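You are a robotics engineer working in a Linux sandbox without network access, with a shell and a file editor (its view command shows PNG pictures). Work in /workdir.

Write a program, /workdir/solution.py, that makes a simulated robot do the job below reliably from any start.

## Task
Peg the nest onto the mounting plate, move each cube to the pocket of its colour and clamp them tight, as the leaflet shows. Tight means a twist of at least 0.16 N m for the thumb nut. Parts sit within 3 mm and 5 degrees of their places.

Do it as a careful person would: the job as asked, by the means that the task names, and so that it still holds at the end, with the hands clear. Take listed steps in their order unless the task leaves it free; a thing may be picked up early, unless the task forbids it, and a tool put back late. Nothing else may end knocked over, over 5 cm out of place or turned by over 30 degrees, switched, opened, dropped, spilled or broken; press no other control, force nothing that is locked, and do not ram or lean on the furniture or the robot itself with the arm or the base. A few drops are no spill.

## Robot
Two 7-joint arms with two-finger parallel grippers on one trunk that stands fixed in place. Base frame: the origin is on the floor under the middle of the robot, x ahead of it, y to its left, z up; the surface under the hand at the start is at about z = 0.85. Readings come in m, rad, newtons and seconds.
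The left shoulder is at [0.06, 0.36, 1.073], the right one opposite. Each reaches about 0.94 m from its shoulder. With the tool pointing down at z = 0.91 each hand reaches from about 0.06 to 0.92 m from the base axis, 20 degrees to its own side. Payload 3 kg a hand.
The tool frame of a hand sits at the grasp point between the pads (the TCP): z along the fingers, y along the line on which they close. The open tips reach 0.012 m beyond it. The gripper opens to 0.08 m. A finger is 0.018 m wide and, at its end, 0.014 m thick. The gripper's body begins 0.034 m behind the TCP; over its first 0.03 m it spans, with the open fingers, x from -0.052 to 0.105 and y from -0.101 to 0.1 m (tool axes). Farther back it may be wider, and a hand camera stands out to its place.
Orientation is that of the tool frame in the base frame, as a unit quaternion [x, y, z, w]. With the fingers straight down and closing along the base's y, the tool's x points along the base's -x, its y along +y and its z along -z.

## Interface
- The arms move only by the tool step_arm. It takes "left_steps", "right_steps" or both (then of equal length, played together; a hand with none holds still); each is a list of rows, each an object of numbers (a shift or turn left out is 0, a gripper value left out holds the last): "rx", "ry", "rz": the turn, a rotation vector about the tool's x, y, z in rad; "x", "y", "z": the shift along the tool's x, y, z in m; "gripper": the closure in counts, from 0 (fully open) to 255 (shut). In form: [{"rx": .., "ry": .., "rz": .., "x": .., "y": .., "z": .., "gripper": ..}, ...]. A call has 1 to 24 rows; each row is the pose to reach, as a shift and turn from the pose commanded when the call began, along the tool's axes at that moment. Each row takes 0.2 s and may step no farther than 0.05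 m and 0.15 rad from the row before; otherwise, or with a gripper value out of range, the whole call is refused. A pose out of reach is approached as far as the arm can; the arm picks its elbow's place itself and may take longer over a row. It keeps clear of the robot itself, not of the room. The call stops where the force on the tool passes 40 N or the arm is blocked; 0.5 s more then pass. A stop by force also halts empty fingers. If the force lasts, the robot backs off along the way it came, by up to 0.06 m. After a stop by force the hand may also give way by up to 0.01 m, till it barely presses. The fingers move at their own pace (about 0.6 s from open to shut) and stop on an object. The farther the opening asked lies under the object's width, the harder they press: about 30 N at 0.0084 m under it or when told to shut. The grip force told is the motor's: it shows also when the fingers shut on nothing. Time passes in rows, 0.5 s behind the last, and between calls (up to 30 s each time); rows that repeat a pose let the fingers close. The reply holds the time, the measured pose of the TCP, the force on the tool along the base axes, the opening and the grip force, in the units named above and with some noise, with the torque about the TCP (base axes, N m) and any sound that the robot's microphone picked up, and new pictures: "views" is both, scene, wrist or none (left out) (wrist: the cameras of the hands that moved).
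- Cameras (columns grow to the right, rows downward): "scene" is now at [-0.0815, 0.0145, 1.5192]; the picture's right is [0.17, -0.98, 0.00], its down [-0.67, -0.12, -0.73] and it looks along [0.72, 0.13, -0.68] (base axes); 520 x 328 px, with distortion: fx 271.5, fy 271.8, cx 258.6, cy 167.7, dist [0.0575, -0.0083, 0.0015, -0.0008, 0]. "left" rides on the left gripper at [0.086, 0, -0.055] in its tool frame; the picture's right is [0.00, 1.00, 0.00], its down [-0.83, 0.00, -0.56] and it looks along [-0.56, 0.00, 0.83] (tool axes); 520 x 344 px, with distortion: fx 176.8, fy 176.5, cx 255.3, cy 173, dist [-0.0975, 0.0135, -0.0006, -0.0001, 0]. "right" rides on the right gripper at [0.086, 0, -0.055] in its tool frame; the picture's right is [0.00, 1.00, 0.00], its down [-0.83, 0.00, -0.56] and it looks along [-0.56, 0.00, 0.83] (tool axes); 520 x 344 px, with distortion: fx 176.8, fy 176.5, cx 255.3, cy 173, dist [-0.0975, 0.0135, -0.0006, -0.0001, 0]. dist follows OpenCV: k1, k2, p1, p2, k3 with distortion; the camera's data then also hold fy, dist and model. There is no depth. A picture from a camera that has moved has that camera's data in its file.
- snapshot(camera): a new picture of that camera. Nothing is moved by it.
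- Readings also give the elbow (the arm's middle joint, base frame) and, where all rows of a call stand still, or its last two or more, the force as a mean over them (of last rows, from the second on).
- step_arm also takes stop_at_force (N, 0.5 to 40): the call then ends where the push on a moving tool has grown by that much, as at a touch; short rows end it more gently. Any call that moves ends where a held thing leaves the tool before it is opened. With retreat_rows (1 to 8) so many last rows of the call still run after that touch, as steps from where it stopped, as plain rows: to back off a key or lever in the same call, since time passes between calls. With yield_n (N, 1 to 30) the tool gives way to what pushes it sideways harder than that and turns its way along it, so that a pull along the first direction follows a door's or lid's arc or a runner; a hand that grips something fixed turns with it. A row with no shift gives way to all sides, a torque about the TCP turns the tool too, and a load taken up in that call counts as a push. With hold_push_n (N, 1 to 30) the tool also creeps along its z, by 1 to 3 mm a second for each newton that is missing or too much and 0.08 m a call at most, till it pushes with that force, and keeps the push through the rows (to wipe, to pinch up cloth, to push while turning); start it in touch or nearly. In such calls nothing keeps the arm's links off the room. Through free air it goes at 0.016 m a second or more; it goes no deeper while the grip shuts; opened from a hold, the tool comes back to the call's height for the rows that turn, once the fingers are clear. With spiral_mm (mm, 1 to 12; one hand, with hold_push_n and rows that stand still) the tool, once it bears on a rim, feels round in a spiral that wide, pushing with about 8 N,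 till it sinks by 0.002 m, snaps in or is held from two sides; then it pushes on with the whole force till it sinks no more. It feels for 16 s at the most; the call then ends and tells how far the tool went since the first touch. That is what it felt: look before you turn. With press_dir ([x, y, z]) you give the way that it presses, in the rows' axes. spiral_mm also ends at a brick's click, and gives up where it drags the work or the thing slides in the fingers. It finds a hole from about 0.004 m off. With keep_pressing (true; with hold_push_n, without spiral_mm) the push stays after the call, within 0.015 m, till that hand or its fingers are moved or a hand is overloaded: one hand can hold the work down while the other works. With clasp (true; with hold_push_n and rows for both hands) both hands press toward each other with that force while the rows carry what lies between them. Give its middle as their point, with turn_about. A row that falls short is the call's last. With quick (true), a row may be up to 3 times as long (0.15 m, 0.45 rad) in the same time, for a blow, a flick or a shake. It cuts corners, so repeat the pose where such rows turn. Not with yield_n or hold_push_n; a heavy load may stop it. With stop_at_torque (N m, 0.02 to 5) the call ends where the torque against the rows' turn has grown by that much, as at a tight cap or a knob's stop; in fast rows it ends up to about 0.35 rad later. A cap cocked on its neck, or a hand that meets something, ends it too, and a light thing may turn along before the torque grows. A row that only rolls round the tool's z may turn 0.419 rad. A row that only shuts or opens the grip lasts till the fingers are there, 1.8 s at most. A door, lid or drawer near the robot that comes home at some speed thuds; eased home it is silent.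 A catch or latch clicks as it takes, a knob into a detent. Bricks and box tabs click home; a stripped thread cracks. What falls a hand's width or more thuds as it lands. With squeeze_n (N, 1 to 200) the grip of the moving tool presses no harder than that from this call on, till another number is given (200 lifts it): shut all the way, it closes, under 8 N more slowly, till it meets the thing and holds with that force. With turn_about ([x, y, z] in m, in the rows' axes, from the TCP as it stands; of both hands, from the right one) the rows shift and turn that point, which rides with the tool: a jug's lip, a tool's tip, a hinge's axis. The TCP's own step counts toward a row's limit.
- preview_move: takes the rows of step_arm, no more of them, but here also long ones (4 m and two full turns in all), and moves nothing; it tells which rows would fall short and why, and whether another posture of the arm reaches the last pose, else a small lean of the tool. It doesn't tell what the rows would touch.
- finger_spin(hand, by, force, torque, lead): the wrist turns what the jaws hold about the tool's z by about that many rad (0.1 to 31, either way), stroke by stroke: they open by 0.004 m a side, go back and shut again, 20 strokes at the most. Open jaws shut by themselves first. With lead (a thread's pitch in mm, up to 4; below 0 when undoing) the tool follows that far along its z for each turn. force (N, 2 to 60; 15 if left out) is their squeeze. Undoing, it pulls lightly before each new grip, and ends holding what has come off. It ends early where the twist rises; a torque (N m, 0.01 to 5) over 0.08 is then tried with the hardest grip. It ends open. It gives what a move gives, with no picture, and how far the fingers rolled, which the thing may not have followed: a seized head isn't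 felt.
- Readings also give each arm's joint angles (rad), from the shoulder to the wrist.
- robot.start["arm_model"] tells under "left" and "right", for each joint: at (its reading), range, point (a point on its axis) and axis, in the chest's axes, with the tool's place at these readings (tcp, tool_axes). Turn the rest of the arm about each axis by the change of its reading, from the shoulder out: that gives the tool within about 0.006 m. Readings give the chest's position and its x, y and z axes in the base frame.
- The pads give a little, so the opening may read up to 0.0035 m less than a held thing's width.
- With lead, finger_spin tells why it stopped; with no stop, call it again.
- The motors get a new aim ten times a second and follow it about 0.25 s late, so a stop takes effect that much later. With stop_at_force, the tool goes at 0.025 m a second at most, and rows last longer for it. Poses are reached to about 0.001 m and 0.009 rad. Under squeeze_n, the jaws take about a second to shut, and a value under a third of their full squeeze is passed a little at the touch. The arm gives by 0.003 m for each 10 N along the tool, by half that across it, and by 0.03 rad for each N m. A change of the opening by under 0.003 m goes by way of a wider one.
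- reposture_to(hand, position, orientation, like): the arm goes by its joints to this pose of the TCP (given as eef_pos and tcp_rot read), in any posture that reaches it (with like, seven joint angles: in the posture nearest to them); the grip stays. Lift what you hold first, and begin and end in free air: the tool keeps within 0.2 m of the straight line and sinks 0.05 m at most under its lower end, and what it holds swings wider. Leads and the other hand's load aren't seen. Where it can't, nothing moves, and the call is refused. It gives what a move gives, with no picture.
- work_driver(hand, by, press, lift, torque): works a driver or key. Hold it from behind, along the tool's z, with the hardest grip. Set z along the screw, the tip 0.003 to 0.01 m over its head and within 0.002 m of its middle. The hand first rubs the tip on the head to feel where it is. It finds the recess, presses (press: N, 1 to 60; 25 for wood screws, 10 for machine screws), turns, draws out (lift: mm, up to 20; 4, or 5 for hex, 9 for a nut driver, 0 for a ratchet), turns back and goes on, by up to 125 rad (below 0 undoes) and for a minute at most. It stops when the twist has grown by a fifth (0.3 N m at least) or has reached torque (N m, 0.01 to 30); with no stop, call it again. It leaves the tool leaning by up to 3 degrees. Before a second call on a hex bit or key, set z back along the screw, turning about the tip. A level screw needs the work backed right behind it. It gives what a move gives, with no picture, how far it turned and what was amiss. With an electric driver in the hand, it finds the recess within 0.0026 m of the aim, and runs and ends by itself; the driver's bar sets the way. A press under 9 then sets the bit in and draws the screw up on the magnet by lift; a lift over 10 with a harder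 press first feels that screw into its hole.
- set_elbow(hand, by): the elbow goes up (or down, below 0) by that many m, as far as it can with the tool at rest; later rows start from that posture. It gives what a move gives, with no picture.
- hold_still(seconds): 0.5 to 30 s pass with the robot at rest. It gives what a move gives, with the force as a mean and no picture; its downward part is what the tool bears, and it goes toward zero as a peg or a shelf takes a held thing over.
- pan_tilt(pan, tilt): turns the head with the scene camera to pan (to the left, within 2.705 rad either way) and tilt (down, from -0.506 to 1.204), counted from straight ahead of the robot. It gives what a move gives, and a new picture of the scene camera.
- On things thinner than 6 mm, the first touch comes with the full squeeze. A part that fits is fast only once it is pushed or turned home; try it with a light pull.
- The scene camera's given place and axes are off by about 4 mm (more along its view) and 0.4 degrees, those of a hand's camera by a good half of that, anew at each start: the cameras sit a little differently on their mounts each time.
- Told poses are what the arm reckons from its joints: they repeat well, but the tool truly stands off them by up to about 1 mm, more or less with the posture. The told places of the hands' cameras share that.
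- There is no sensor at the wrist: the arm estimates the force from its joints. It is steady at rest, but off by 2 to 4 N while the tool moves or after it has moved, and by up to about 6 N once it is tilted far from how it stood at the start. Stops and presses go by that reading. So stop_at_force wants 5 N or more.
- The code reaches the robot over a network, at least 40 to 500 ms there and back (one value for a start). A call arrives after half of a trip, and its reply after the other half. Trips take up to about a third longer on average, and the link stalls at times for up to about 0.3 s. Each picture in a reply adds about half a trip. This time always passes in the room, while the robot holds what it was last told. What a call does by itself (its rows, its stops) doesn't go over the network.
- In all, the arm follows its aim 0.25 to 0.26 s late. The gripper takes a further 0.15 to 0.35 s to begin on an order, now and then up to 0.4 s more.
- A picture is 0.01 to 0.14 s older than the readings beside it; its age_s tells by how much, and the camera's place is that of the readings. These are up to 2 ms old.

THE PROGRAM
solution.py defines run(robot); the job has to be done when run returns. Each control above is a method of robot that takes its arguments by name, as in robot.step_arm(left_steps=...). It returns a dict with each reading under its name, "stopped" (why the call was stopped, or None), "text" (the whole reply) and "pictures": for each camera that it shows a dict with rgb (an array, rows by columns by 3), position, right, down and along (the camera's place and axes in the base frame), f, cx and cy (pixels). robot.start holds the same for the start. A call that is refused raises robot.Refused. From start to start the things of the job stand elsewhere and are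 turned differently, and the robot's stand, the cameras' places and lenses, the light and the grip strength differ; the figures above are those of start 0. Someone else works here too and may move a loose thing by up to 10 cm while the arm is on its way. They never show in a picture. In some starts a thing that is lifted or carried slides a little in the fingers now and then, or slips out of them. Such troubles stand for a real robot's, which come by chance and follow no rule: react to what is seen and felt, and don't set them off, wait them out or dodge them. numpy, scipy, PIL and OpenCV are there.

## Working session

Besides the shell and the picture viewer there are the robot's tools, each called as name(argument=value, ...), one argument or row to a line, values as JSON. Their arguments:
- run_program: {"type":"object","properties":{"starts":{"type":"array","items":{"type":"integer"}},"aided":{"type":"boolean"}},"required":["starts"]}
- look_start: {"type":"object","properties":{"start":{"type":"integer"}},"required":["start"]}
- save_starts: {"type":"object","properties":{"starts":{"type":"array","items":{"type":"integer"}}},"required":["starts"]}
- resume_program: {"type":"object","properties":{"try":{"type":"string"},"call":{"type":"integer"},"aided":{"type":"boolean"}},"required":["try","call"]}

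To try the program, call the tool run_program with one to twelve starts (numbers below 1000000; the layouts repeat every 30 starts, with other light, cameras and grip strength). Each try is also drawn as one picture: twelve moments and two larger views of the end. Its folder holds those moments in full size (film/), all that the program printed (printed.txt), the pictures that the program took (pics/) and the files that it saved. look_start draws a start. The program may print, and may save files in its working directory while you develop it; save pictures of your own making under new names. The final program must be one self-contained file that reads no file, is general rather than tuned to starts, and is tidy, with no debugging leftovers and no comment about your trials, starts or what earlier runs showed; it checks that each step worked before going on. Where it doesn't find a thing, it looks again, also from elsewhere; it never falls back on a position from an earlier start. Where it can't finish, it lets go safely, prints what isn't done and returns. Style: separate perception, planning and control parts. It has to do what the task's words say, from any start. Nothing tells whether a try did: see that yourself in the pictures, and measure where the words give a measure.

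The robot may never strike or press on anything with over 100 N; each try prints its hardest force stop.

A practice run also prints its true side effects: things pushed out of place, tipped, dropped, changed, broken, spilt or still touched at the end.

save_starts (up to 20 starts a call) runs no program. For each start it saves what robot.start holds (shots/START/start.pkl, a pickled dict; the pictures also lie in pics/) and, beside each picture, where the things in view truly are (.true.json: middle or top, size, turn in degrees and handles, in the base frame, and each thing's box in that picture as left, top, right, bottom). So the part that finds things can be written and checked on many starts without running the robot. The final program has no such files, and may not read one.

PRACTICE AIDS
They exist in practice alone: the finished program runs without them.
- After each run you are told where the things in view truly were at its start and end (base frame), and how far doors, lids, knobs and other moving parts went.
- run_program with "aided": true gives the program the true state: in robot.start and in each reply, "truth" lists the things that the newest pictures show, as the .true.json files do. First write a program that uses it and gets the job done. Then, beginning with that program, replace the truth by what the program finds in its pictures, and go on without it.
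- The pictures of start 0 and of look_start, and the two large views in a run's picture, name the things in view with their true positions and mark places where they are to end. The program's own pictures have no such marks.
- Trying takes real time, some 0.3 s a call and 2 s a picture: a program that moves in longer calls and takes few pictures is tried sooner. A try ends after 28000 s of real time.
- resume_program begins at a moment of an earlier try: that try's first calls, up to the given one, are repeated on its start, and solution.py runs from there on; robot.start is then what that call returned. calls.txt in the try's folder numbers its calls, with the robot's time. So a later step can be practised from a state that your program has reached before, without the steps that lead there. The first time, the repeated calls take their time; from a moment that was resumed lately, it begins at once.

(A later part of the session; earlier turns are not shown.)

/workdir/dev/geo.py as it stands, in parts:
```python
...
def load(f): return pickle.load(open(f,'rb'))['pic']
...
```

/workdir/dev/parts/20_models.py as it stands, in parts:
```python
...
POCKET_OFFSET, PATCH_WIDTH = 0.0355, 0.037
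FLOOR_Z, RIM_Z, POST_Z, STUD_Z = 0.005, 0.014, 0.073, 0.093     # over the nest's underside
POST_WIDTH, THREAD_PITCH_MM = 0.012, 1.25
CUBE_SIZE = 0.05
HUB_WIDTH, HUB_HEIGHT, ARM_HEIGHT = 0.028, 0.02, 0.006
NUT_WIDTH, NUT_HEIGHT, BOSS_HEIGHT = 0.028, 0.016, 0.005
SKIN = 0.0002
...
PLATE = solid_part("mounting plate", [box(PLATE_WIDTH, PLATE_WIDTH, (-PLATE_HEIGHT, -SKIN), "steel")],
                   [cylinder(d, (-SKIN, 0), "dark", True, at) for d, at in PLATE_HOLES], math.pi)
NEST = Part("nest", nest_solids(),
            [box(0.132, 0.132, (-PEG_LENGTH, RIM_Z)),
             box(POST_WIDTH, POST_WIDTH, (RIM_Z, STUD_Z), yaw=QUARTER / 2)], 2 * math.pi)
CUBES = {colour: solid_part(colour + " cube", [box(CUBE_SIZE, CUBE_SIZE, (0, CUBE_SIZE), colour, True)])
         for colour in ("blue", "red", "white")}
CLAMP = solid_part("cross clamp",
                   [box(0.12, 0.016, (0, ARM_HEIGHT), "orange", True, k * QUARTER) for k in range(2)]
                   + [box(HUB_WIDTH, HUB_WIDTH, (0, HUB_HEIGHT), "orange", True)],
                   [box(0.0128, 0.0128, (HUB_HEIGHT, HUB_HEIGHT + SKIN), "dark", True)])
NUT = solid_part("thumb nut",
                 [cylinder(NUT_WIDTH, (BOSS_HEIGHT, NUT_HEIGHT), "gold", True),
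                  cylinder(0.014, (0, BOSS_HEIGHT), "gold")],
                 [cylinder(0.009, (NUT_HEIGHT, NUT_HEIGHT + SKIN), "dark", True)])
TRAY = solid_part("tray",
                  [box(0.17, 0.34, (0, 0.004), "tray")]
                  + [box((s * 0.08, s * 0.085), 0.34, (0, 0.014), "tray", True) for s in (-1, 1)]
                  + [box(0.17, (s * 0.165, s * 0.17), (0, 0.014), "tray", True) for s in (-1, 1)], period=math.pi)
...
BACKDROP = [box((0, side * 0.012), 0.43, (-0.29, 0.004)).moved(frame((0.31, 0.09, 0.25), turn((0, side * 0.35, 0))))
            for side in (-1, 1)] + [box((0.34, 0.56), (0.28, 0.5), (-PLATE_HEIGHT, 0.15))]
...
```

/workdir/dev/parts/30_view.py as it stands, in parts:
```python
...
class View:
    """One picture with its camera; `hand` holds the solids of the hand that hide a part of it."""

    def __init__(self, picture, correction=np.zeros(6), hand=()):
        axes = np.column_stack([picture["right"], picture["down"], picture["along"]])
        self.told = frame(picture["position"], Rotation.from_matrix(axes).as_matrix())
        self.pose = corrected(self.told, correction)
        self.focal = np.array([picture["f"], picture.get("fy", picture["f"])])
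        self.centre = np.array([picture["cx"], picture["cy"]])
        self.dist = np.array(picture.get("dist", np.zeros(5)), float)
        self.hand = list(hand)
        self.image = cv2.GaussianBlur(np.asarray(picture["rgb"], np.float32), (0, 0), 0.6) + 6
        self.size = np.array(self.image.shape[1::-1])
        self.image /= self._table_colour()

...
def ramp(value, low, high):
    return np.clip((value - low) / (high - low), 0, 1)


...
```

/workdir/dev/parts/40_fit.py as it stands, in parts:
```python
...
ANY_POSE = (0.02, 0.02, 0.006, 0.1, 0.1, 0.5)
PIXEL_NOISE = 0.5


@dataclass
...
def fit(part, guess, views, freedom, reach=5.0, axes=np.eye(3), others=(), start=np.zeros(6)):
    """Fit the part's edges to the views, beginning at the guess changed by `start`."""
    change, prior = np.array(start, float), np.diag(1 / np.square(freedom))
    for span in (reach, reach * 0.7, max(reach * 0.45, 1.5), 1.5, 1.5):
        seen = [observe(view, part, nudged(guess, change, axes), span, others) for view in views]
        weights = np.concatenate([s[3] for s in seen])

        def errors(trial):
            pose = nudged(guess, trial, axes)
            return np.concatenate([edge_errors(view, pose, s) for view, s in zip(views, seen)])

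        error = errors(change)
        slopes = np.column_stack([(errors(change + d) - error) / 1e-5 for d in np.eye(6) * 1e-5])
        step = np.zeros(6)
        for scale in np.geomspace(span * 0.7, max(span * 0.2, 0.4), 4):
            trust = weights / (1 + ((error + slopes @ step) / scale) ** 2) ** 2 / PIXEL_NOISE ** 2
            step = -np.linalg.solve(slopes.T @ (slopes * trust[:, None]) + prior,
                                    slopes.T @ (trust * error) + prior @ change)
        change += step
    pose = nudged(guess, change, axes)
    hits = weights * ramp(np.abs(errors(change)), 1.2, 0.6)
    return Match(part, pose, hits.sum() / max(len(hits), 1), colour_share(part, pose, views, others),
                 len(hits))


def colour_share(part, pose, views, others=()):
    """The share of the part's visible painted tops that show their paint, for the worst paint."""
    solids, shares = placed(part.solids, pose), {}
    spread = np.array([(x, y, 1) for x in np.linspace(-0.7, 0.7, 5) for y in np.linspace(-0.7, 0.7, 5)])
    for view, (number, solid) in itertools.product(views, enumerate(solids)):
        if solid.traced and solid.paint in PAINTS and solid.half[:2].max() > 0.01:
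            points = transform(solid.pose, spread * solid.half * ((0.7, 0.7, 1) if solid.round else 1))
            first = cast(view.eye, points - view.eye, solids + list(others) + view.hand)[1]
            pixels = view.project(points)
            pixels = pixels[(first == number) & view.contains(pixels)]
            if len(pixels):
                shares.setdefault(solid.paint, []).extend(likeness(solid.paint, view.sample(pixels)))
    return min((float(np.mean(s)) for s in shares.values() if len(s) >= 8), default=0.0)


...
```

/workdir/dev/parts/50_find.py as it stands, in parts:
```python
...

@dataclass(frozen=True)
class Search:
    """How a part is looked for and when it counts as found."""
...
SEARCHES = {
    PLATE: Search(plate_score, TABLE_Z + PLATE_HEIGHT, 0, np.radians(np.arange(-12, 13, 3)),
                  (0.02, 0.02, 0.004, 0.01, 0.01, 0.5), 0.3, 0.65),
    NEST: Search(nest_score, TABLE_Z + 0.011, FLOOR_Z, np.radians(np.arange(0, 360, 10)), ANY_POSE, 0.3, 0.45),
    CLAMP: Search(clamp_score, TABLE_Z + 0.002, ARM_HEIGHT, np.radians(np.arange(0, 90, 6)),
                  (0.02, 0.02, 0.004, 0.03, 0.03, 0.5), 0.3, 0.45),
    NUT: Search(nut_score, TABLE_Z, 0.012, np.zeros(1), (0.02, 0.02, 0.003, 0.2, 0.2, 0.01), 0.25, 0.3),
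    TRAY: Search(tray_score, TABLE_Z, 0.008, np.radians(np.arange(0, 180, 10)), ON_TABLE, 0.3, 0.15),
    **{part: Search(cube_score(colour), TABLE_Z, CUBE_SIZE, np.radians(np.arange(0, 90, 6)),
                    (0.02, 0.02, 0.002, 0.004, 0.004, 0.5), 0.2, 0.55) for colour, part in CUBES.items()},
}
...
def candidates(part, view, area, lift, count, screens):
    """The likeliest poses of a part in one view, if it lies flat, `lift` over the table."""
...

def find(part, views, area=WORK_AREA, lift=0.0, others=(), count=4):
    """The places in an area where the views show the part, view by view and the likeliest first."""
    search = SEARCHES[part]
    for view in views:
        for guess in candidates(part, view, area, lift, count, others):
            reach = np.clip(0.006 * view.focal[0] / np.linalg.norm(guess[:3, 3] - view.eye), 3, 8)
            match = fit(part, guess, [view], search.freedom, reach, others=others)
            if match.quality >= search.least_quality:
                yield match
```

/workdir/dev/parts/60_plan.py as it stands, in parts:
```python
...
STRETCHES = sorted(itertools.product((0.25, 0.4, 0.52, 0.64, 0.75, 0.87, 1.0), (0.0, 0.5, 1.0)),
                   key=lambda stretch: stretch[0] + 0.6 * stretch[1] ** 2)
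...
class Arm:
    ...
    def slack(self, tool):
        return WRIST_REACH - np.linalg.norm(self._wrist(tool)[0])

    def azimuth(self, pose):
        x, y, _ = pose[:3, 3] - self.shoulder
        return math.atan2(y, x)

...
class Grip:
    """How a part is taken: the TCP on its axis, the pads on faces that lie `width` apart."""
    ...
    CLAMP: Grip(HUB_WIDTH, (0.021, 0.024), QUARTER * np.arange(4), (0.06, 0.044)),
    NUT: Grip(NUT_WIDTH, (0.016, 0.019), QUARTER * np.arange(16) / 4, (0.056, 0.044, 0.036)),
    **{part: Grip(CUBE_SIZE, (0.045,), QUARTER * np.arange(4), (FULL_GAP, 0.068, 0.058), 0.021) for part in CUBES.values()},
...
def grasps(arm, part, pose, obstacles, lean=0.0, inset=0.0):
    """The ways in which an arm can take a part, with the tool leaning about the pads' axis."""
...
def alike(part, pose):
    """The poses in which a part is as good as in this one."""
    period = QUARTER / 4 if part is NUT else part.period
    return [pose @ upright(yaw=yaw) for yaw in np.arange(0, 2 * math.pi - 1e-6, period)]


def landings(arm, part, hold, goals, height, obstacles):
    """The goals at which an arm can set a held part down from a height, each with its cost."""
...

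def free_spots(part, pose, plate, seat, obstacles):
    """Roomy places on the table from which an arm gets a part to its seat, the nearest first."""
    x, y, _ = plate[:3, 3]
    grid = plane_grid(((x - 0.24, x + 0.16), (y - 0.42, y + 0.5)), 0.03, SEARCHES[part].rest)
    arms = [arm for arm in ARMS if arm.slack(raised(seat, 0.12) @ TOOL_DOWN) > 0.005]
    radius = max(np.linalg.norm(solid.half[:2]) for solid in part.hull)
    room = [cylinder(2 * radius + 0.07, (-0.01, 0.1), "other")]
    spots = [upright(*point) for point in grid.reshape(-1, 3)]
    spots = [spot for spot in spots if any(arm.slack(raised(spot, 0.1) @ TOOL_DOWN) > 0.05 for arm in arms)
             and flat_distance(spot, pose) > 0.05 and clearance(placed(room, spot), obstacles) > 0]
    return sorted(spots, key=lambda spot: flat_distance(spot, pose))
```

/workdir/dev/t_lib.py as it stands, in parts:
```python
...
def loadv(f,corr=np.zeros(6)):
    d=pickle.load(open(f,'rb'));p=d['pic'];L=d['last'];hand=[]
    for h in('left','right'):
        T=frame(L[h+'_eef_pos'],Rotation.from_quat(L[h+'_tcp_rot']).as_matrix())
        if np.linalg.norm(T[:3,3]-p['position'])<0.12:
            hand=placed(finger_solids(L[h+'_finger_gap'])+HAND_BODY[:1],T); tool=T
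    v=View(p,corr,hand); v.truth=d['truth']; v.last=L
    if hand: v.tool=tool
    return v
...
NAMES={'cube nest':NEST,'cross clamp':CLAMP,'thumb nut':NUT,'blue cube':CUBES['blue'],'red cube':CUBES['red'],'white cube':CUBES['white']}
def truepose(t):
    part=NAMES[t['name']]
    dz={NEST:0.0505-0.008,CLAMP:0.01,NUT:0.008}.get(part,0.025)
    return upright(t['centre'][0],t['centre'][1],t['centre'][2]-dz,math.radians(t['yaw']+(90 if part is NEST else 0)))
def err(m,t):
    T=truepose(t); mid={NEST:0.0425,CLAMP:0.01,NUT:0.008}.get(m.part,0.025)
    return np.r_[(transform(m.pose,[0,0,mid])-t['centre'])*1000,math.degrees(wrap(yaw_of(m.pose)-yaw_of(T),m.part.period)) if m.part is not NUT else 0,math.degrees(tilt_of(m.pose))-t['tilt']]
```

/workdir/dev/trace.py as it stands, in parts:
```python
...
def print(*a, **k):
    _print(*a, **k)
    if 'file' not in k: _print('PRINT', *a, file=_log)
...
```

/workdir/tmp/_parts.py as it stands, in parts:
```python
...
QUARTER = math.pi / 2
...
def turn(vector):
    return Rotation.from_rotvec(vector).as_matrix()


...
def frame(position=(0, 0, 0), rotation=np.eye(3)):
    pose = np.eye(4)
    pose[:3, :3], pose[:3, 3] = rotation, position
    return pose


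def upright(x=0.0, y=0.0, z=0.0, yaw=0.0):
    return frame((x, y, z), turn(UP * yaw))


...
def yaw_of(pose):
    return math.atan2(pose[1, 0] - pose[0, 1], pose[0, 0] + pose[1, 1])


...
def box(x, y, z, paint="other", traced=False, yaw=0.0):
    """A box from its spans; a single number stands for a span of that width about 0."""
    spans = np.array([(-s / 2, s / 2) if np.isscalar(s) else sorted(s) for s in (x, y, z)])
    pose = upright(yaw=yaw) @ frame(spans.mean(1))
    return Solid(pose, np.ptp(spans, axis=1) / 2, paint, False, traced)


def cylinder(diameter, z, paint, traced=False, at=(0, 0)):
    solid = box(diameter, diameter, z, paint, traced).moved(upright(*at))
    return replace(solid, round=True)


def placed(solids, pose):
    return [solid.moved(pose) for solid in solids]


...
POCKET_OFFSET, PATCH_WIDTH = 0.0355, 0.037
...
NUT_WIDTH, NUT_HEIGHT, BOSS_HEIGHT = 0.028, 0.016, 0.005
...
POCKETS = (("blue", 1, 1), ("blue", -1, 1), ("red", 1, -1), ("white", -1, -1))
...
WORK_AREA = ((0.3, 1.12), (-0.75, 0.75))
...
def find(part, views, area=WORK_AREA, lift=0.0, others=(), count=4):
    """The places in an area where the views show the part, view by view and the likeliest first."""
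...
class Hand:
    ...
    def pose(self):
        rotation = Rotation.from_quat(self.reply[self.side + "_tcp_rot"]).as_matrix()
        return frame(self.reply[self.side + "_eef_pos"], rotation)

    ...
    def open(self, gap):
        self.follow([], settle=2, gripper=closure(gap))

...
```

```bash
cd /workdir; python3 - <<'E'
import pickle
d=pickle.load(open('shots/19/start.pkl','rb'))
for s in ('left','right'):
    m=d['arm_model'][s]
    print(m.keys() if isinstance(m,dict) else type(m))
    for j in (m['joints'] if isinstance(m,dict) and 'joints' in m else m): print(j)
E
ls runs/007_start49 runs/008_start12; cat dev/e4.py | head -80
```

```text
dict_keys(['at', 'range', 'point', 'axis', 'slides', 'tcp', 'tool_axes'])
at
range
point
axis
slides
tcp
tool_axes
dict_keys(['at', 'range', 'point', 'axis', 'slides', 'tcp', 'tool_axes'])
at
range
point
axis
slides
tcp
tool_axes
runs/007_start49:
L1.pkl
L2.pkl
R1.pkl
R2.pkl
S.pkl
calls.txt
clamp0.pkl
cube0.pkl
cube1.pkl
cube2.pkl
cube3.pkl
film
film.png
nest0.pkl
nest1.pkl
nut0.pkl
nut1.pkl
pics
printed.txt
solution.py

runs/008_start12:
24.pkl
27.pkl
calls.txt
clamp0.pkl
clamp1.pkl
clamp2.pkl
film
film.png
g0a.pkl
g0b.pkl
g1a.pkl
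g1b.pkl
left0.pkl
left1.pkl
left2.pkl
left3.pkl
left4.pkl
nest0.pkl
nest1.pkl
nest2.pkl
nest3.pkl
nut0.pkl
nut1.pkl
nut2.pkl
nut3.pkl
pics
printed.txt
right0.pkl
right1.pkl
right2.pkl
right3.pkl
right4.pkl
solution.py
def both(b,pl,pr,Rl=None,Rr=None):
    l,_=b.rows('left',pl,down() if Rl is None else Rl); r,_=b.rows('right',pr,down() if Rr is None else Rr)
    n=max(len(l),len(r))+2
    b.call('step_arm',left_steps=l+[l[-1]]*(n-len(l)),right_steps=r+[r[-1]]*(n-len(r)))
def run(robot):
    b=Bot(robot)
    b.move=lambda h,p,R=None,m=b.move,**k:(m(h,p,R,**k),b.call('step_arm',**{h+'_steps':[{}]}))
    both(b,[0.50,0.42,1.15],[0.50,-0.42,1.15])
    robot.pan_tilt(pan=0.0,tilt=0.7)
    T=[]
    for c,n in (('scene','S'),('left','L1'),('right','R1')): T+=b.snap(c,n)['truth']
    both(b,[0.64,0.17,1.15],[0.68,-0.30,1.15])
    for c,n in (('left','L2'),('right','R2')): T+=b.snap(c,n)['truth']
    T=list({(t['name'],tuple(t['centre'])):t for t in T}.values())
    b.move('left',[0.55,0.35,1.12],down())
    for i,t in enumerate(t for t in T if t['name'].endswith(' cube')):
        c=np.array(t['centre']); d=c[:2]-[0.06,-0.36]; r=np.linalg.norm(d); az=math.atan2(d[1],d[0])
        r=min(r-0.03,0.77)
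        b.move('right',[0.06+r*math.cos(az),-0.36+r*math.sin(az),0.99],down(az)); b.snap('right',f'cube{i}')
    b.move('right',[0.5,-0.42,1.12],down())
    n=thing(T,'cube nest')[0]['centre']
    b.move('left',[n[0]-0.02,n[1],1.02],down()); b.snap('left','nest0')
    b.move('left',[n[0]-0.01,n[1],1.01],down(-0.5)); b.snap('left','nest1')
    c=thing(T,'cross clamp')[0]['centre']
    b.move('left',[c[0],c[1],1.01],down());b.move('left',[c[0]-0.01,c[1],0.97],down()); b.snap('left','clamp0')
    b.move('left',[c[0],c[1],1.01],down())
    c=thing(T,'thumb nut')[0]['centre']
    b.move('left',[c[0]-0.01,c[1],1.0],down()); b.snap('left','nut0')
    b.move('left',[c[0],c[1],0.94],down()); b.snap('left','nut1')
    b.move('left',[c[0]-0.01,c[1],1.0],down())
```

```bash
cd /workdir; python3 - <<'E'
import pickle,numpy as np
d=pickle.load(open('shots/19/start.pkl','rb'))
for s in ('left','right'):
    m=d['arm_model'][s]
    print(s,np.round(m['range'],3).tolist())
import re
def sub(f,a,b,n=1):
    s=open(f).read(); assert a in s,(f,a); open(f,'w').write(s.replace(a,b) if n==0 else s.replace(a,b,n))
M='dev/parts/20_models.py'
sub(M,"FLOOR_Z, RIM_Z, POST_Z, STUD_Z = 0.005, 0.014, 0.073, 0.093     # over the nest's underside",
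      "FLOOR_Z, POCKET_Z, RIM_Z, POST_Z, STUD_Z = 0.005, 0.006, 0.014, 0.073, 0.093    # over the nest's underside")
sub(M,"POST_WIDTH, THREAD_PITCH_MM = 0.012, 1.25","POST_WIDTH, STUD_LEAD_IN, THREAD_PITCH_MM = 0.012, 0.008, 1.25")
sub(M,"CUBE_SIZE = 0.05\n","CUBE_SIZE = 0.0497\n")
sub(M,"NUT_WIDTH, NUT_HEIGHT, BOSS_HEIGHT = 0.028, 0.016, 0.005","NUT_WIDTH, NUT_HEIGHT, BOSS_HEIGHT = 0.027, 0.0158, 0.0053")
sub(M,"cylinder(0.009, (NUT_HEIGHT","cylinder(0.0084, (NUT_HEIGHT")
sub(M,'[box(0.17, 0.34, (0, 0.004), "tray")]','[box(0.16, 0.33, (0, 0.004), "tray", True)]')
V='dev/parts/30_view.py'
sub(V,'''    def __init__(self, picture, correction=np.zeros(6), hand=()):
        axes = np.column_stack([picture["right"], picture["down"], picture["along"]])
        self.told = frame(picture["position"], Rotation.from_matrix(axes).as_matrix())
''','''    def __init__(self, picture, correction, bias, hand):
        axes = np.column_stack([picture["right"], picture["down"], picture["along"]])
        self.told = frame(picture["position"] + bias, Rotation.from_matrix(axes).as_matrix())
''')
F='dev/parts/40_fit.py'
sub(F,"PIXEL_NOISE = 0.5\n","PIXEL_NOISE = 0.5\nEDGE_EVIDENCE = 20      # the errors along an edge are alike, so a view counts as this many points at most\n")
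sub(F,"weights = np.concatenate([s[3] for s in seen])\n","weights = np.concatenate([s[3] * EDGE_EVIDENCE / max(s[3].sum(), EDGE_EVIDENCE) for s in seen])\n")
sub(F,"hits = weights * ramp(","hits = np.concatenate([s[3] for s in seen]) * ramp(")
sub(F,"solid.half[:2].max() > 0.01","solid.half[:2].min() > 0.007")
sub('dev/t_lib.py',"View(p,corr,hand)","View(p,corr,np.zeros(3),hand)")
E
cat > dev/t_two.py <<'E'
from t_lib import *
for d in sorted(glob.glob('runs/007_*')):
    o=[];t0=time.time()
    V={n:loadv(f'{d}/{n}.pkl') for n in('L1','L2','R1','R2')}
    T=list({(t['name'],tuple(t['centre'])):t for v in V.values() for t in v.truth}.values())
    pl=next(find(PLATE,[V['L2'],V['R2'],V['L1']]),None)
    oth=placed(BACKDROP,pl.pose)
    o.append(f'plate q{pl.quality:.2f}')
    for part,vs in ((TRAY,'L1 L2'),(NEST,'L1 L2'),(CLAMP,'L1 L2'),(NUT,'L1 L2'),*[(c,'R1 R2 L2') for c in CUBES.values()]):
        ms=list(find(part,[V[n] for n in vs.split()],others=oth))
        if part is TRAY:
            t=[t for t in T if 'tray' in t['name']][0]
            o.append('tray '+' '.join(f'{np.linalg.norm(m.pose[:2,3]-t["centre"][:2])*1000:.0f}mm q{m.support:.2f}/{m.colour:.2f}' for m in ms)); continue
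        ts=[t for t in T if NAMES.get(t['name']) is part]
        s=part.name.split()[0 if 'cube' in part.name else -1]+':'
        for m in ms:
            e=min((err(m,t) for t in ts),key=lambda e:np.linalg.norm(e[:2]))
            s+=(f' {np.linalg.norm(e[:2]):.0f}mm q{m.quality:.2f}' if np.linalg.norm(e[:2])<15 else f' FALSE({m.pose[0,3]:.2f},{m.pose[1,3]:.2f}) q{m.quality:.2f}')
        if len(ms)<max(1,len(ts)): s+=' MISS'
        o.append(s)
    print(d[-2:],f'{time.time()-t0:.1f}s',' | '.join(o))
E
python3 dev/t_two.py
```

```text
left [[-2.862, 2.862], [-1.728, 1.728], [-2.862, 2.862], [0.105, 3.037], [-2.862, 2.862], [-0.576, 3.124], [-3.648, 2.077]]
right [[-2.862, 2.862], [-1.728, 1.728], [-2.862, 2.862], [0.105, 3.037], [-2.862, 2.862], [-0.576, 3.124], [-3.648, 2.077]]
30 20.5s plate q1.00 | tray 4mm q0.63/0.84 37mm q0.20/0.85 4mm q0.66/0.84 19mm q0.20/0.76 | nest: 4mm q0.85 2mm q0.84 | clamp: 2mm q0.88 3mm q0.80 | nut: 2mm q0.85 2mm q0.86 | blue: 4mm q0.86 4mm q0.89 4mm q0.84 3mm q0.82 2mm q0.75 | red: 3mm q0.80 2mm q0.78 | white: 4mm q0.93 FALSE(0.83,-0.42) q0.59 3mm q0.99 3mm q0.84
36 20.4s plate q0.98 | tray 3mm q0.52/0.69 5mm q0.52/0.73 | nest: 3mm q0.78 1mm q0.89 | clamp: 1mm q0.80 2mm q0.85 | nut: 1mm q0.78 1mm q0.80 | blue: 3mm q0.99 6mm q0.66 3mm q0.88 1mm q0.68 | red: 4mm q0.88 2mm q0.81 2mm q0.85 | white: 6mm q0.83 4mm q0.82 1mm q0.82
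37 20.2s plate q0.94 | tray 1mm q0.53/1.00 1mm q0.82/1.00 | nest: 5mm q0.65 2mm q0.91 | clamp: 1mm q0.85 1mm q0.82 | nut: 2mm q0.96 2mm q0.99 | blue: 3mm q0.85 5mm q0.81 1mm q0.98 1mm q0.96 6mm q0.85 5mm q0.89 | red: 1mm q0.95 3mm q0.98 | white: 0mm q0.86 FALSE(0.89,-0.36) q0.68 2mm q0.89
38 19.8s plate q1.00 | tray 6mm q0.58/0.76 4mm q0.62/0.86 | nest: 7mm q0.74 3mm q0.80 | clamp: 4mm q0.87 1mm q0.85 | nut: 4mm q0.93 0mm q0.97 | blue: 4mm q0.81 2mm q0.84 2mm q0.92 1mm q0.94 8mm q0.93 | red: 1mm q1.00 2mm q0.98 7mm q0.91 | white: 1mm q0.92 FALSE(0.89,0.46) q0.59
43 19.8s plate q1.00 | tray 10mm q0.47/0.84 15mm q0.23/0.75 6mm q0.59/0.75 | nest: 7mm q0.66 5mm q0.91 | clamp: 6mm q0.78 4mm q0.85 | nut: 5mm q0.86 6mm q0.84 | blue: 1mm q0.88 2mm q0.77 3mm q0.71 2mm q0.76 7mm q0.83 | red: 1mm q0.97 1mm q0.99 10mm q1.00 | white: 2mm q0.99 FALSE(0.58,-0.15) q0.56 2mm q0.85 FALSE(0.56,-0.40) q0.56 9mm q0.89
45 21.4s plate q0.96 | tray 2mm q0.48/0.78 17mm q0.21/0.78 3mm q0.51/0.72 | nest: 6mm q0.84 4mm q0.89 | clamp: 2mm q0.78 3mm q0.80 | nut: 6mm q0.72 5mm q0.73 | blue: 5mm q0.78 7mm q0.85 2mm q0.79 4mm q0.86 2mm q0.71 3mm q0.90 | red: 4mm q0.87 1mm q0.81 | white: 2mm q0.85 FALSE(0.84,-0.38) q0.55 FALSE(0.87,-0.38) q0.71 FALSE(0.90,-0.38) q0.66 1mm q1.00 FALSE(0.90,-0.29) q0.59
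49 20.3s plate q1.00 | tray 3mm q0.45/0.81 2mm q0.55/0.79 15mm q0.23/0.78 | nest: 7mm q0.71 4mm q0.77 | clamp: 2mm q0.86 3mm q0.91 | nut: 5mm q0.86 7mm q0.62 | blue: 5mm q0.90 5mm q0.95 5mm q0.81 5mm q0.94 1mm q0.86 | red: 7mm q0.97 6mm q0.96 3mm q0.69 | white: 3mm q0.87 3mm q0.89 1mm q0.76
52 19.7s plate q0.98 | tray 2mm q0.45/0.40 2mm q0.62/0.44 33mm q0.47/0.45 | nest: 5mm q0.46 3mm q0.77 | clamp: 1mm q0.80 2mm q0.79 | nut: 1mm q0.98 | blue: 4mm q0.93 5mm q0.72 4mm q0.88 4mm q0.97 3mm q0.79 6mm q0.77 | red: 3mm q0.98 4mm q0.94 | white: 4mm q0.78 4mm q0.93
53 21.1s plate q1.00 | tray 1mm q0.45/0.66 20mm q0.22/0.76 14mm q0.23/0.72 1mm q0.54/0.67 18mm q0.20/0.82 | nest: 2mm q0.48 3mm q0.74 | clamp: 4mm q0.81 4mm q0.82 | nut: 3mm q0.81 4mm q0.88 | blue: 6mm q0.77 6mm q0.76 5mm q0.90 6mm q0.76 3mm q0.67 4mm q0.81 | red: 4mm q0.97 4mm q0.96 5mm q0.91 | white: 4mm q0.84 FALSE(0.78,-0.18) q0.57 4mm q0.84
54 20.8s plate q1.00 | tray 7mm q0.33/0.58 5mm q0.55/0.53 | nest: 8mm q0.94 1mm q0.80 | clamp: 2mm q0.84 2mm q0.73 | nut: 3mm q0.89 4mm q0.75 | blue: 5mm q0.78 3mm q0.90 3mm q0.83 2mm q0.91 7mm q0.84 7mm q0.78 | red: 2mm q0.82 1mm q0.99 6mm q0.94 | white: 2mm q0.88 5mm q0.93 FALSE(0.85,-0.39) q0.55
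55 20.3s plate q0.99 | tray 2mm q0.53/0.78 1mm q0.59/0.83 | nest: 3mm q0.73 0mm q0.89 FALSE(0.50,0.17) q0.57 | clamp: 1mm q0.74 1mm q0.83 | nut: 0mm q0.70 | blue: 3mm q1.00 2mm q0.97 4mm q0.89 3mm q0.92 2mm q0.81 3mm q0.77 | red: 3mm q1.00 4mm q0.87 | white: 3mm q0.82 FALSE(0.84,-0.45) q0.62 4mm q0.77 4mm q0.86
57 20.4s plate q1.00 | tray 4mm q0.62/0.92 2mm q0.74/0.92 88mm q0.22/0.68 | nest: 8mm q0.49 3mm q0.93 | clamp: 3mm q0.91 1mm q0.85 | nut: 2mm q0.76 1mm q0.76 | blue: 6mm q0.74 4mm q0.79 2mm q0.96 4mm q0.87 6mm q1.00 | red: 3mm q0.92 | white: 4mm q0.84 FALSE(0.88,-0.29) q0.58 3mm q0.87 5mm q0.83
```

```bash
cd /workdir; python3 - <<'E'
def sub(f,a,b):
    s=open(f).read(); assert a in s,(f,a); open(f,'w').write(s.replace(a,b,1))
F='dev/parts/50_find.py'
s=open(F).read()
i=s.index('def find(part')
s=s[:i]+'''def find(part, view, area=WORK_AREA, lifts=(0.0,), others=(), count=4):
    """The places in an area where a view shows the part, the best first."""
    search, matches = SEARCHES[part], []
    for lift in lifts:
        for guess in candidates(part, view, area, lift, count, others):
            reach = np.clip(0.006 * view.focal[0] / np.linalg.norm(guess[:3, 3] - view.eye), 3, 8)
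            matches.append(fit(part, guess, [view], search.freedom, reach, others=others))
    return sorted((m for m in matches if m.quality >= search.least_quality), key=lambda m: -m.quality)


'''
s=s.replace('ON_TABLE, 0.3, 0.15)','ON_TABLE, 0.3, 0.22)')
s=s.replace("(0.02, 0.02, 0.002, 0.004, 0.004, 0.5), 0.2, 0.55) for colour, part in CUBES.items()},",
"(0.02, 0.02, 0.002, 0.004, 0.004, 0.5), 0.2, 0.72 if colour == \"white\" else 0.55)\n       for colour, part in CUBES.items()},")
open(F,'w').write(s)

F='dev/parts/40_fit.py'
sub(F,'''def colour_share(''','''def fit_from(starts, part, guess, views, freedom, good, **options):
    """Fit from one start after the other till the quality is good; else the best of these fits."""
    matches = []
    for start in starts:
        matches.append(fit(part, guess, views, freedom, start=start, **options))
        if matches[-1].quality >= good:
            break
    return max(matches, key=lambda match: match.quality)


def starts_about(**changes):
    """Starts for a fit, the nearest first: all blends of the given changes of x, y, z, rx, ry and rz."""
    values = [(0.0,) + changes.get(name, ()) for name in ("x", "y", "z", "rx", "ry", "rz")]
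    return sorted(itertools.product(*values), key=lambda s: math.hypot(*s[:3]) + 0.03 * math.hypot(*s[3:]))


def colour_share(''')

P='dev/parts/60_plan.py'
sub(P,"NUT: Grip(NUT_WIDTH, (0.016, 0.019),","NUT: Grip(NUT_WIDTH, (0.016, 0.019, 0.0215),")
s=open(P).read()
i=s.index('@dataclass(frozen=True)\nclass Transfer'); j=s.index('def free_spots')
s=s[:i]+'''def best_landing(arm, part, hold, goals, height, obstacles):
    return min(landings(arm, part, hold, goals, height, obstacles), key=lambda landing: landing[0], default=None)


def resting_place(arm, part, pose, hold, spots, obstacles):
    """The first of some spots on which an arm can set a part down, as a pose of the part."""
    for spot in spots:
        yaw = yaw_of(pose) + arm.azimuth(spot) - arm.azimuth(pose)
        goals = [spot @ upright(yaw=yaw + extra) for extra in (0, 0.4, -0.4)]
        for _, goal in landings(arm, part, hold, goals, 0.04, obstacles):
            if arm.slack(goal @ hold) > 0.02:
                return goal
    return None


def plan_fitting(part, pose, seat, height, obstacles):
    """The best grasp with which a part goes straight to its seat; None if there is none."""
    options = [replace(grasp, cost=grasp.cost + cost)
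               for arm in ARMS for grasp in grasps(arm, part, pose, obstacles)
               for cost, _ in landings(arm, part, grasp.hold, alike(part, seat), height, obstacles)]
    return min(options, key=lambda grasp: grasp.cost, default=None)


def plan_relay(part, pose, spots, obstacles):
    """The grasp with the least lean with which a part goes to one of some spots; None if there is none."""
    for lean, inset in [(0.0, 0.0)] + STRETCHES:
        options = [grasp for arm in ARMS for grasp in grasps(arm, part, pose, obstacles, lean, inset)]
        for grasp in sorted(options, key=lambda grasp: grasp.cost):
            if resting_place(grasp.arm, part, pose, grasp.hold, spots, obstacles) is not None:
                return replace(grasp, cost=grasp.cost + 10 + 5 * lean)
    return None


'''+s[j:]
open(P,'w').write(s)
E
cat > dev/t_plan.py <<'E'
from t_lib import *
import json
def layout(s):
    T={}
    for c in ('scene','left','right'):
        for t in json.load(open(f'shots/{s}/pics/000_{c}.true.json'))['things']:
            T[(t['name'],tuple(t.get('centre',())))]=t
    T=list(T.values())
    tray=[t for t in T if 'tray' in t['name']][0]['centre']
    plate=upright(tray[0]-0.05,tray[1]-0.31,0.865)
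    things=[[NAMES[t['name']],truepose(t)] for t in T if t['name'] in NAMES]
    fixed=placed(PLATE.hull+BACKDROP,plate)+placed(TRAY.hull,upright(tray[0],tray[1],0.85))
    return plate,things,fixed
if __name__=='__main__':
  for s in (map(int,sys.argv[1:]) if sys.argv[1:] else range(30)):
    plate,things,fixed=layout(s)
    steps=[(NEST,plate,0.048)]+[(CUBES[c],plate@upright(i*POCKET_OFFSET,j*POCKET_OFFSET,POCKET_Z),0.048) for c,i,j in POCKETS]+[(CLAMP,plate@upright(0,0,0.056,QUARTER/2),0.077),(NUT,plate@upright(0,0,STUD_Z-0.008),0.048)]
    done=set();o=[];t0=time.time()
    for part,seat,h in steps:
        k=min((k for k,t in enumerate(things) if t[0] is part and k not in done),key=lambda k:things[k][1][0,3])
        if part is NUT and things[k][1][2,3]<0.849: things[k][1]=things[k][1]@frame((0,0,0.008))@frame(rotation=things[k][1][:3,:3].T@turn((0,0.3,0))@things[k][1][:3,:3])@frame((0,0,-0.008))
        for _ in range(3):
            obs=fixed+[x for n,t in enumerate(things) if n!=k for x in placed(t[0].hull,t[1])]
            pose=things[k][1]
            g=plan_fitting(part,pose,seat,h,obs); final=g is not None
            if not final:
                spots=free_spots(part,pose,plate,seat,obs); g=plan_relay(part,pose,spots,obs)
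            if g is None: o.append(part.name+' NONE'); things[k][1]=seat;break
            goal=seat if final else resting_place(g.arm,part,pose,g.hold,spots,obs)
            lean=math.degrees(math.acos(min(1,-g.hold[2,2])))
            o.append(f"{part.name.split()[0 if 'cube' in part.name else -1][:2]}:{g.arm.side[0]}{g.cost:.1f}"+('' if final else f"[{lean:.0f},{np.hypot(*g.hold[:2,3])*1000:.0f}>{goal[0,3]:.2f},{goal[1,3]:.2f}]"))
            things[k][1]=goal
            if final: break
        done.add(k)
    print(s,f'{time.time()-t0:.0f}s',' '.join(o))
E
python3 dev/t_plan.py
```

```text
0 2s ne:l1.7 bl:r2.5 bl:r2.3 re:r12.9[14,10>0.78,-0.22] re:r1.4 wh:r1.7 cl:l1.5 nu:l1.9
1 3s ne:l1.2 bl:r1.7 bl:r12.8[14,0>0.76,-0.37] bl:r1.9 re:r1.6 wh:r2.4 cl:l1.5 nu:l1.0
2 3s ne:l1.6 bl:l2.6 bl:r1.9 re:r14.8[23,10>0.78,-0.17] re:r1.8 wh:r2.3 cl:l1.4 nu:l1.0
3 3s ne:l1.3 bl:r1.4 bl:r1.6 re:r1.4 wh:r14.9[37,0>0.78,-0.35] wh:r1.5 cl:l1.7 nu:l1.3
4 2s ne:l1.2 bl:r1.7 bl:r1.9 re:r1.6 wh:r2.2 cl:l1.5 nu:l6.6
5 3s ne:l1.0 bl:r1.7 bl:r2.6 re:r1.6 wh:r13.6[23,0>0.76,-0.19] wh:r1.8 cl:l1.5 nu:l2.6
6 2s ne:l1.2 bl:r1.7 bl:r1.9 re:r1.5 wh:r16.3[50,10>0.76,-0.25] wh:r1.7 cl:l1.5 nu:l6.2
7 5s ne:r1.3 bl:r1.5 bl:r16.4[14,0>0.76,-0.36] bl:r1.5 re:r1.4 white cube NONE cl:l2.0 nu:l1.7
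8 4s ne:l1.6 bl:r1.4 bl:r1.6 re:r1.3 wh:r1.4 cl:l1.8 nu:l1.3
9 4s ne:l1.3 bl:r1.6 bl:r1.7 re:r1.5 wh:r1.6 cl:l1.6 nu:l1.4
10 3s ne:l1.1 bl:r1.6 bl:r1.8 red cube NONE wh:r1.7 cl:l1.6 nu:l1.2
11 4s ne:l1.5 bl:r1.4 bl:r13.7[23,0>0.78,-0.37] bl:r1.4 re:r1.5 wh:r1.5 cl:l2.0 nu:l1.6
12 4s ne:l1.3 bl:r1.5 bl:r13.6[14,0>0.76,-0.26] bl:r1.7 re:r1.4 wh:r15.0[37,0>0.76,-0.44] wh:r1.5 cl:l1.8 nu:l1.7
13 2s ne:l1.1 bl:r1.7 bl:l12.3[14,0>0.73,-0.13] bl:r1.9 re:r1.5 wh:r1.7 cl:l1.5 nu:l1.2
14 3s ne:l1.4 bl:r11.4[0,0>0.62,-0.13] bl:l1.8 bl:r14.9[37,0>0.80,-0.31] bl:r1.9 re:r2.0 wh:r1.5 cl:l1.4 nu:l1.8
15 3s ne:l1.7 bl:r10.9[0,0>0.66,-0.08] bl:l1.6 bl:r13.5[23,0>0.78,-0.26] bl:r1.9 re:r2.7 wh:r1.8 cl:l1.5 nu:l2.3
16 3s ne:l1.3 bl:r1.4 bl:r15.3[43,0>0.76,-0.26] bl:r1.6 re:r1.4 wh:r1.4 cl:l1.8 nu:l1.3
17 5s ne:r2.0 bl:r1.4 bl:r16.0[37,0>0.78,-0.34] bl:r1.7 re:r1.4 wh:r12.8[14,0>0.78,-0.43] wh:r1.5 cl:l2.0 nu:l1.6
18 2s ne:l1.2 bl:r1.5 bl:r1.8 re:r1.4 wh:r1.6 cl:l1.6 nu:l1.2
19 3s ne:l2.2 bl:r1.8 bl:r13.1[14,10>0.80,-0.32] bl:r1.5 red cube NONE wh:r1.5 cl:l2.0 nu:l1.6
20 3s ne:l1.8 bl:r1.7 bl:r16.2[43,10>0.76,-0.37] bl:r1.9 re:r1.5 wh:r1.9 cl:l1.5 nu:l1.0
21 2s ne:l1.3 bl:r1.6 bl:r2.3 re:r1.4 wh:r1.6 cl:l1.6 nu:l1.2
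22 3s ne:l1.5 bl:r17.3[23,0>0.78,-0.31] bl:r1.4 bl:r12.6[14,0>0.78,-0.40] bl:r1.7 re:r1.4 wh:r1.5 cl:l2.0 nu:l2.5
23 4s ne:l1.2 bl:r13.5[23,0>0.78,-0.44] bl:r1.4 bl:r21.3[50,21>0.72,-0.23] bl:r1.6 re:r1.4 wh:r2.4 cl:l1.7 nu:l2.9
24 3s ne:l1.2 bl:r2.5 bl:r12.1[14,0>0.80,-0.33] bl:r1.6 re:r1.5 wh:r2.0 cl:l1.5 nu:l1.0
25 4s ne:l1.2 bl:r1.5 bl:r1.7 re:r1.4 wh:r12.7[14,0>0.78,-0.42] wh:r1.5 cl:l1.5 nu:l2.4
26 7s ne:l1.3 bl:r10.7[0,0>0.54,-0.20] bl:l2.1 bl:r18.3[50,10>0.63,-0.14] bl:r2.0 re:r1.8 wh:r1.7 cl:l1.4 nu:l1.0
27 4s ne:l1.5 bl:r1.5 bl:r12.0[14,0>0.76,-0.47] bl:r1.6 re:r1.3 wh:r14.4[30,0>0.76,-0.29] wh:r1.5 cl:l1.8 nu:l1.3
28 6s ne:r1.4 bl:r1.4 bl:r2.0 re:r1.4 wh:r1.5 cl:l2.0 nu:l1.6
29 4s ne:l1.6 bl:r1.5 bl:r1.7 re:r13.0[14,0>0.78,-0.42] re:r1.4 wh:r1.5 cl:l1.5 nu:l1.1
```

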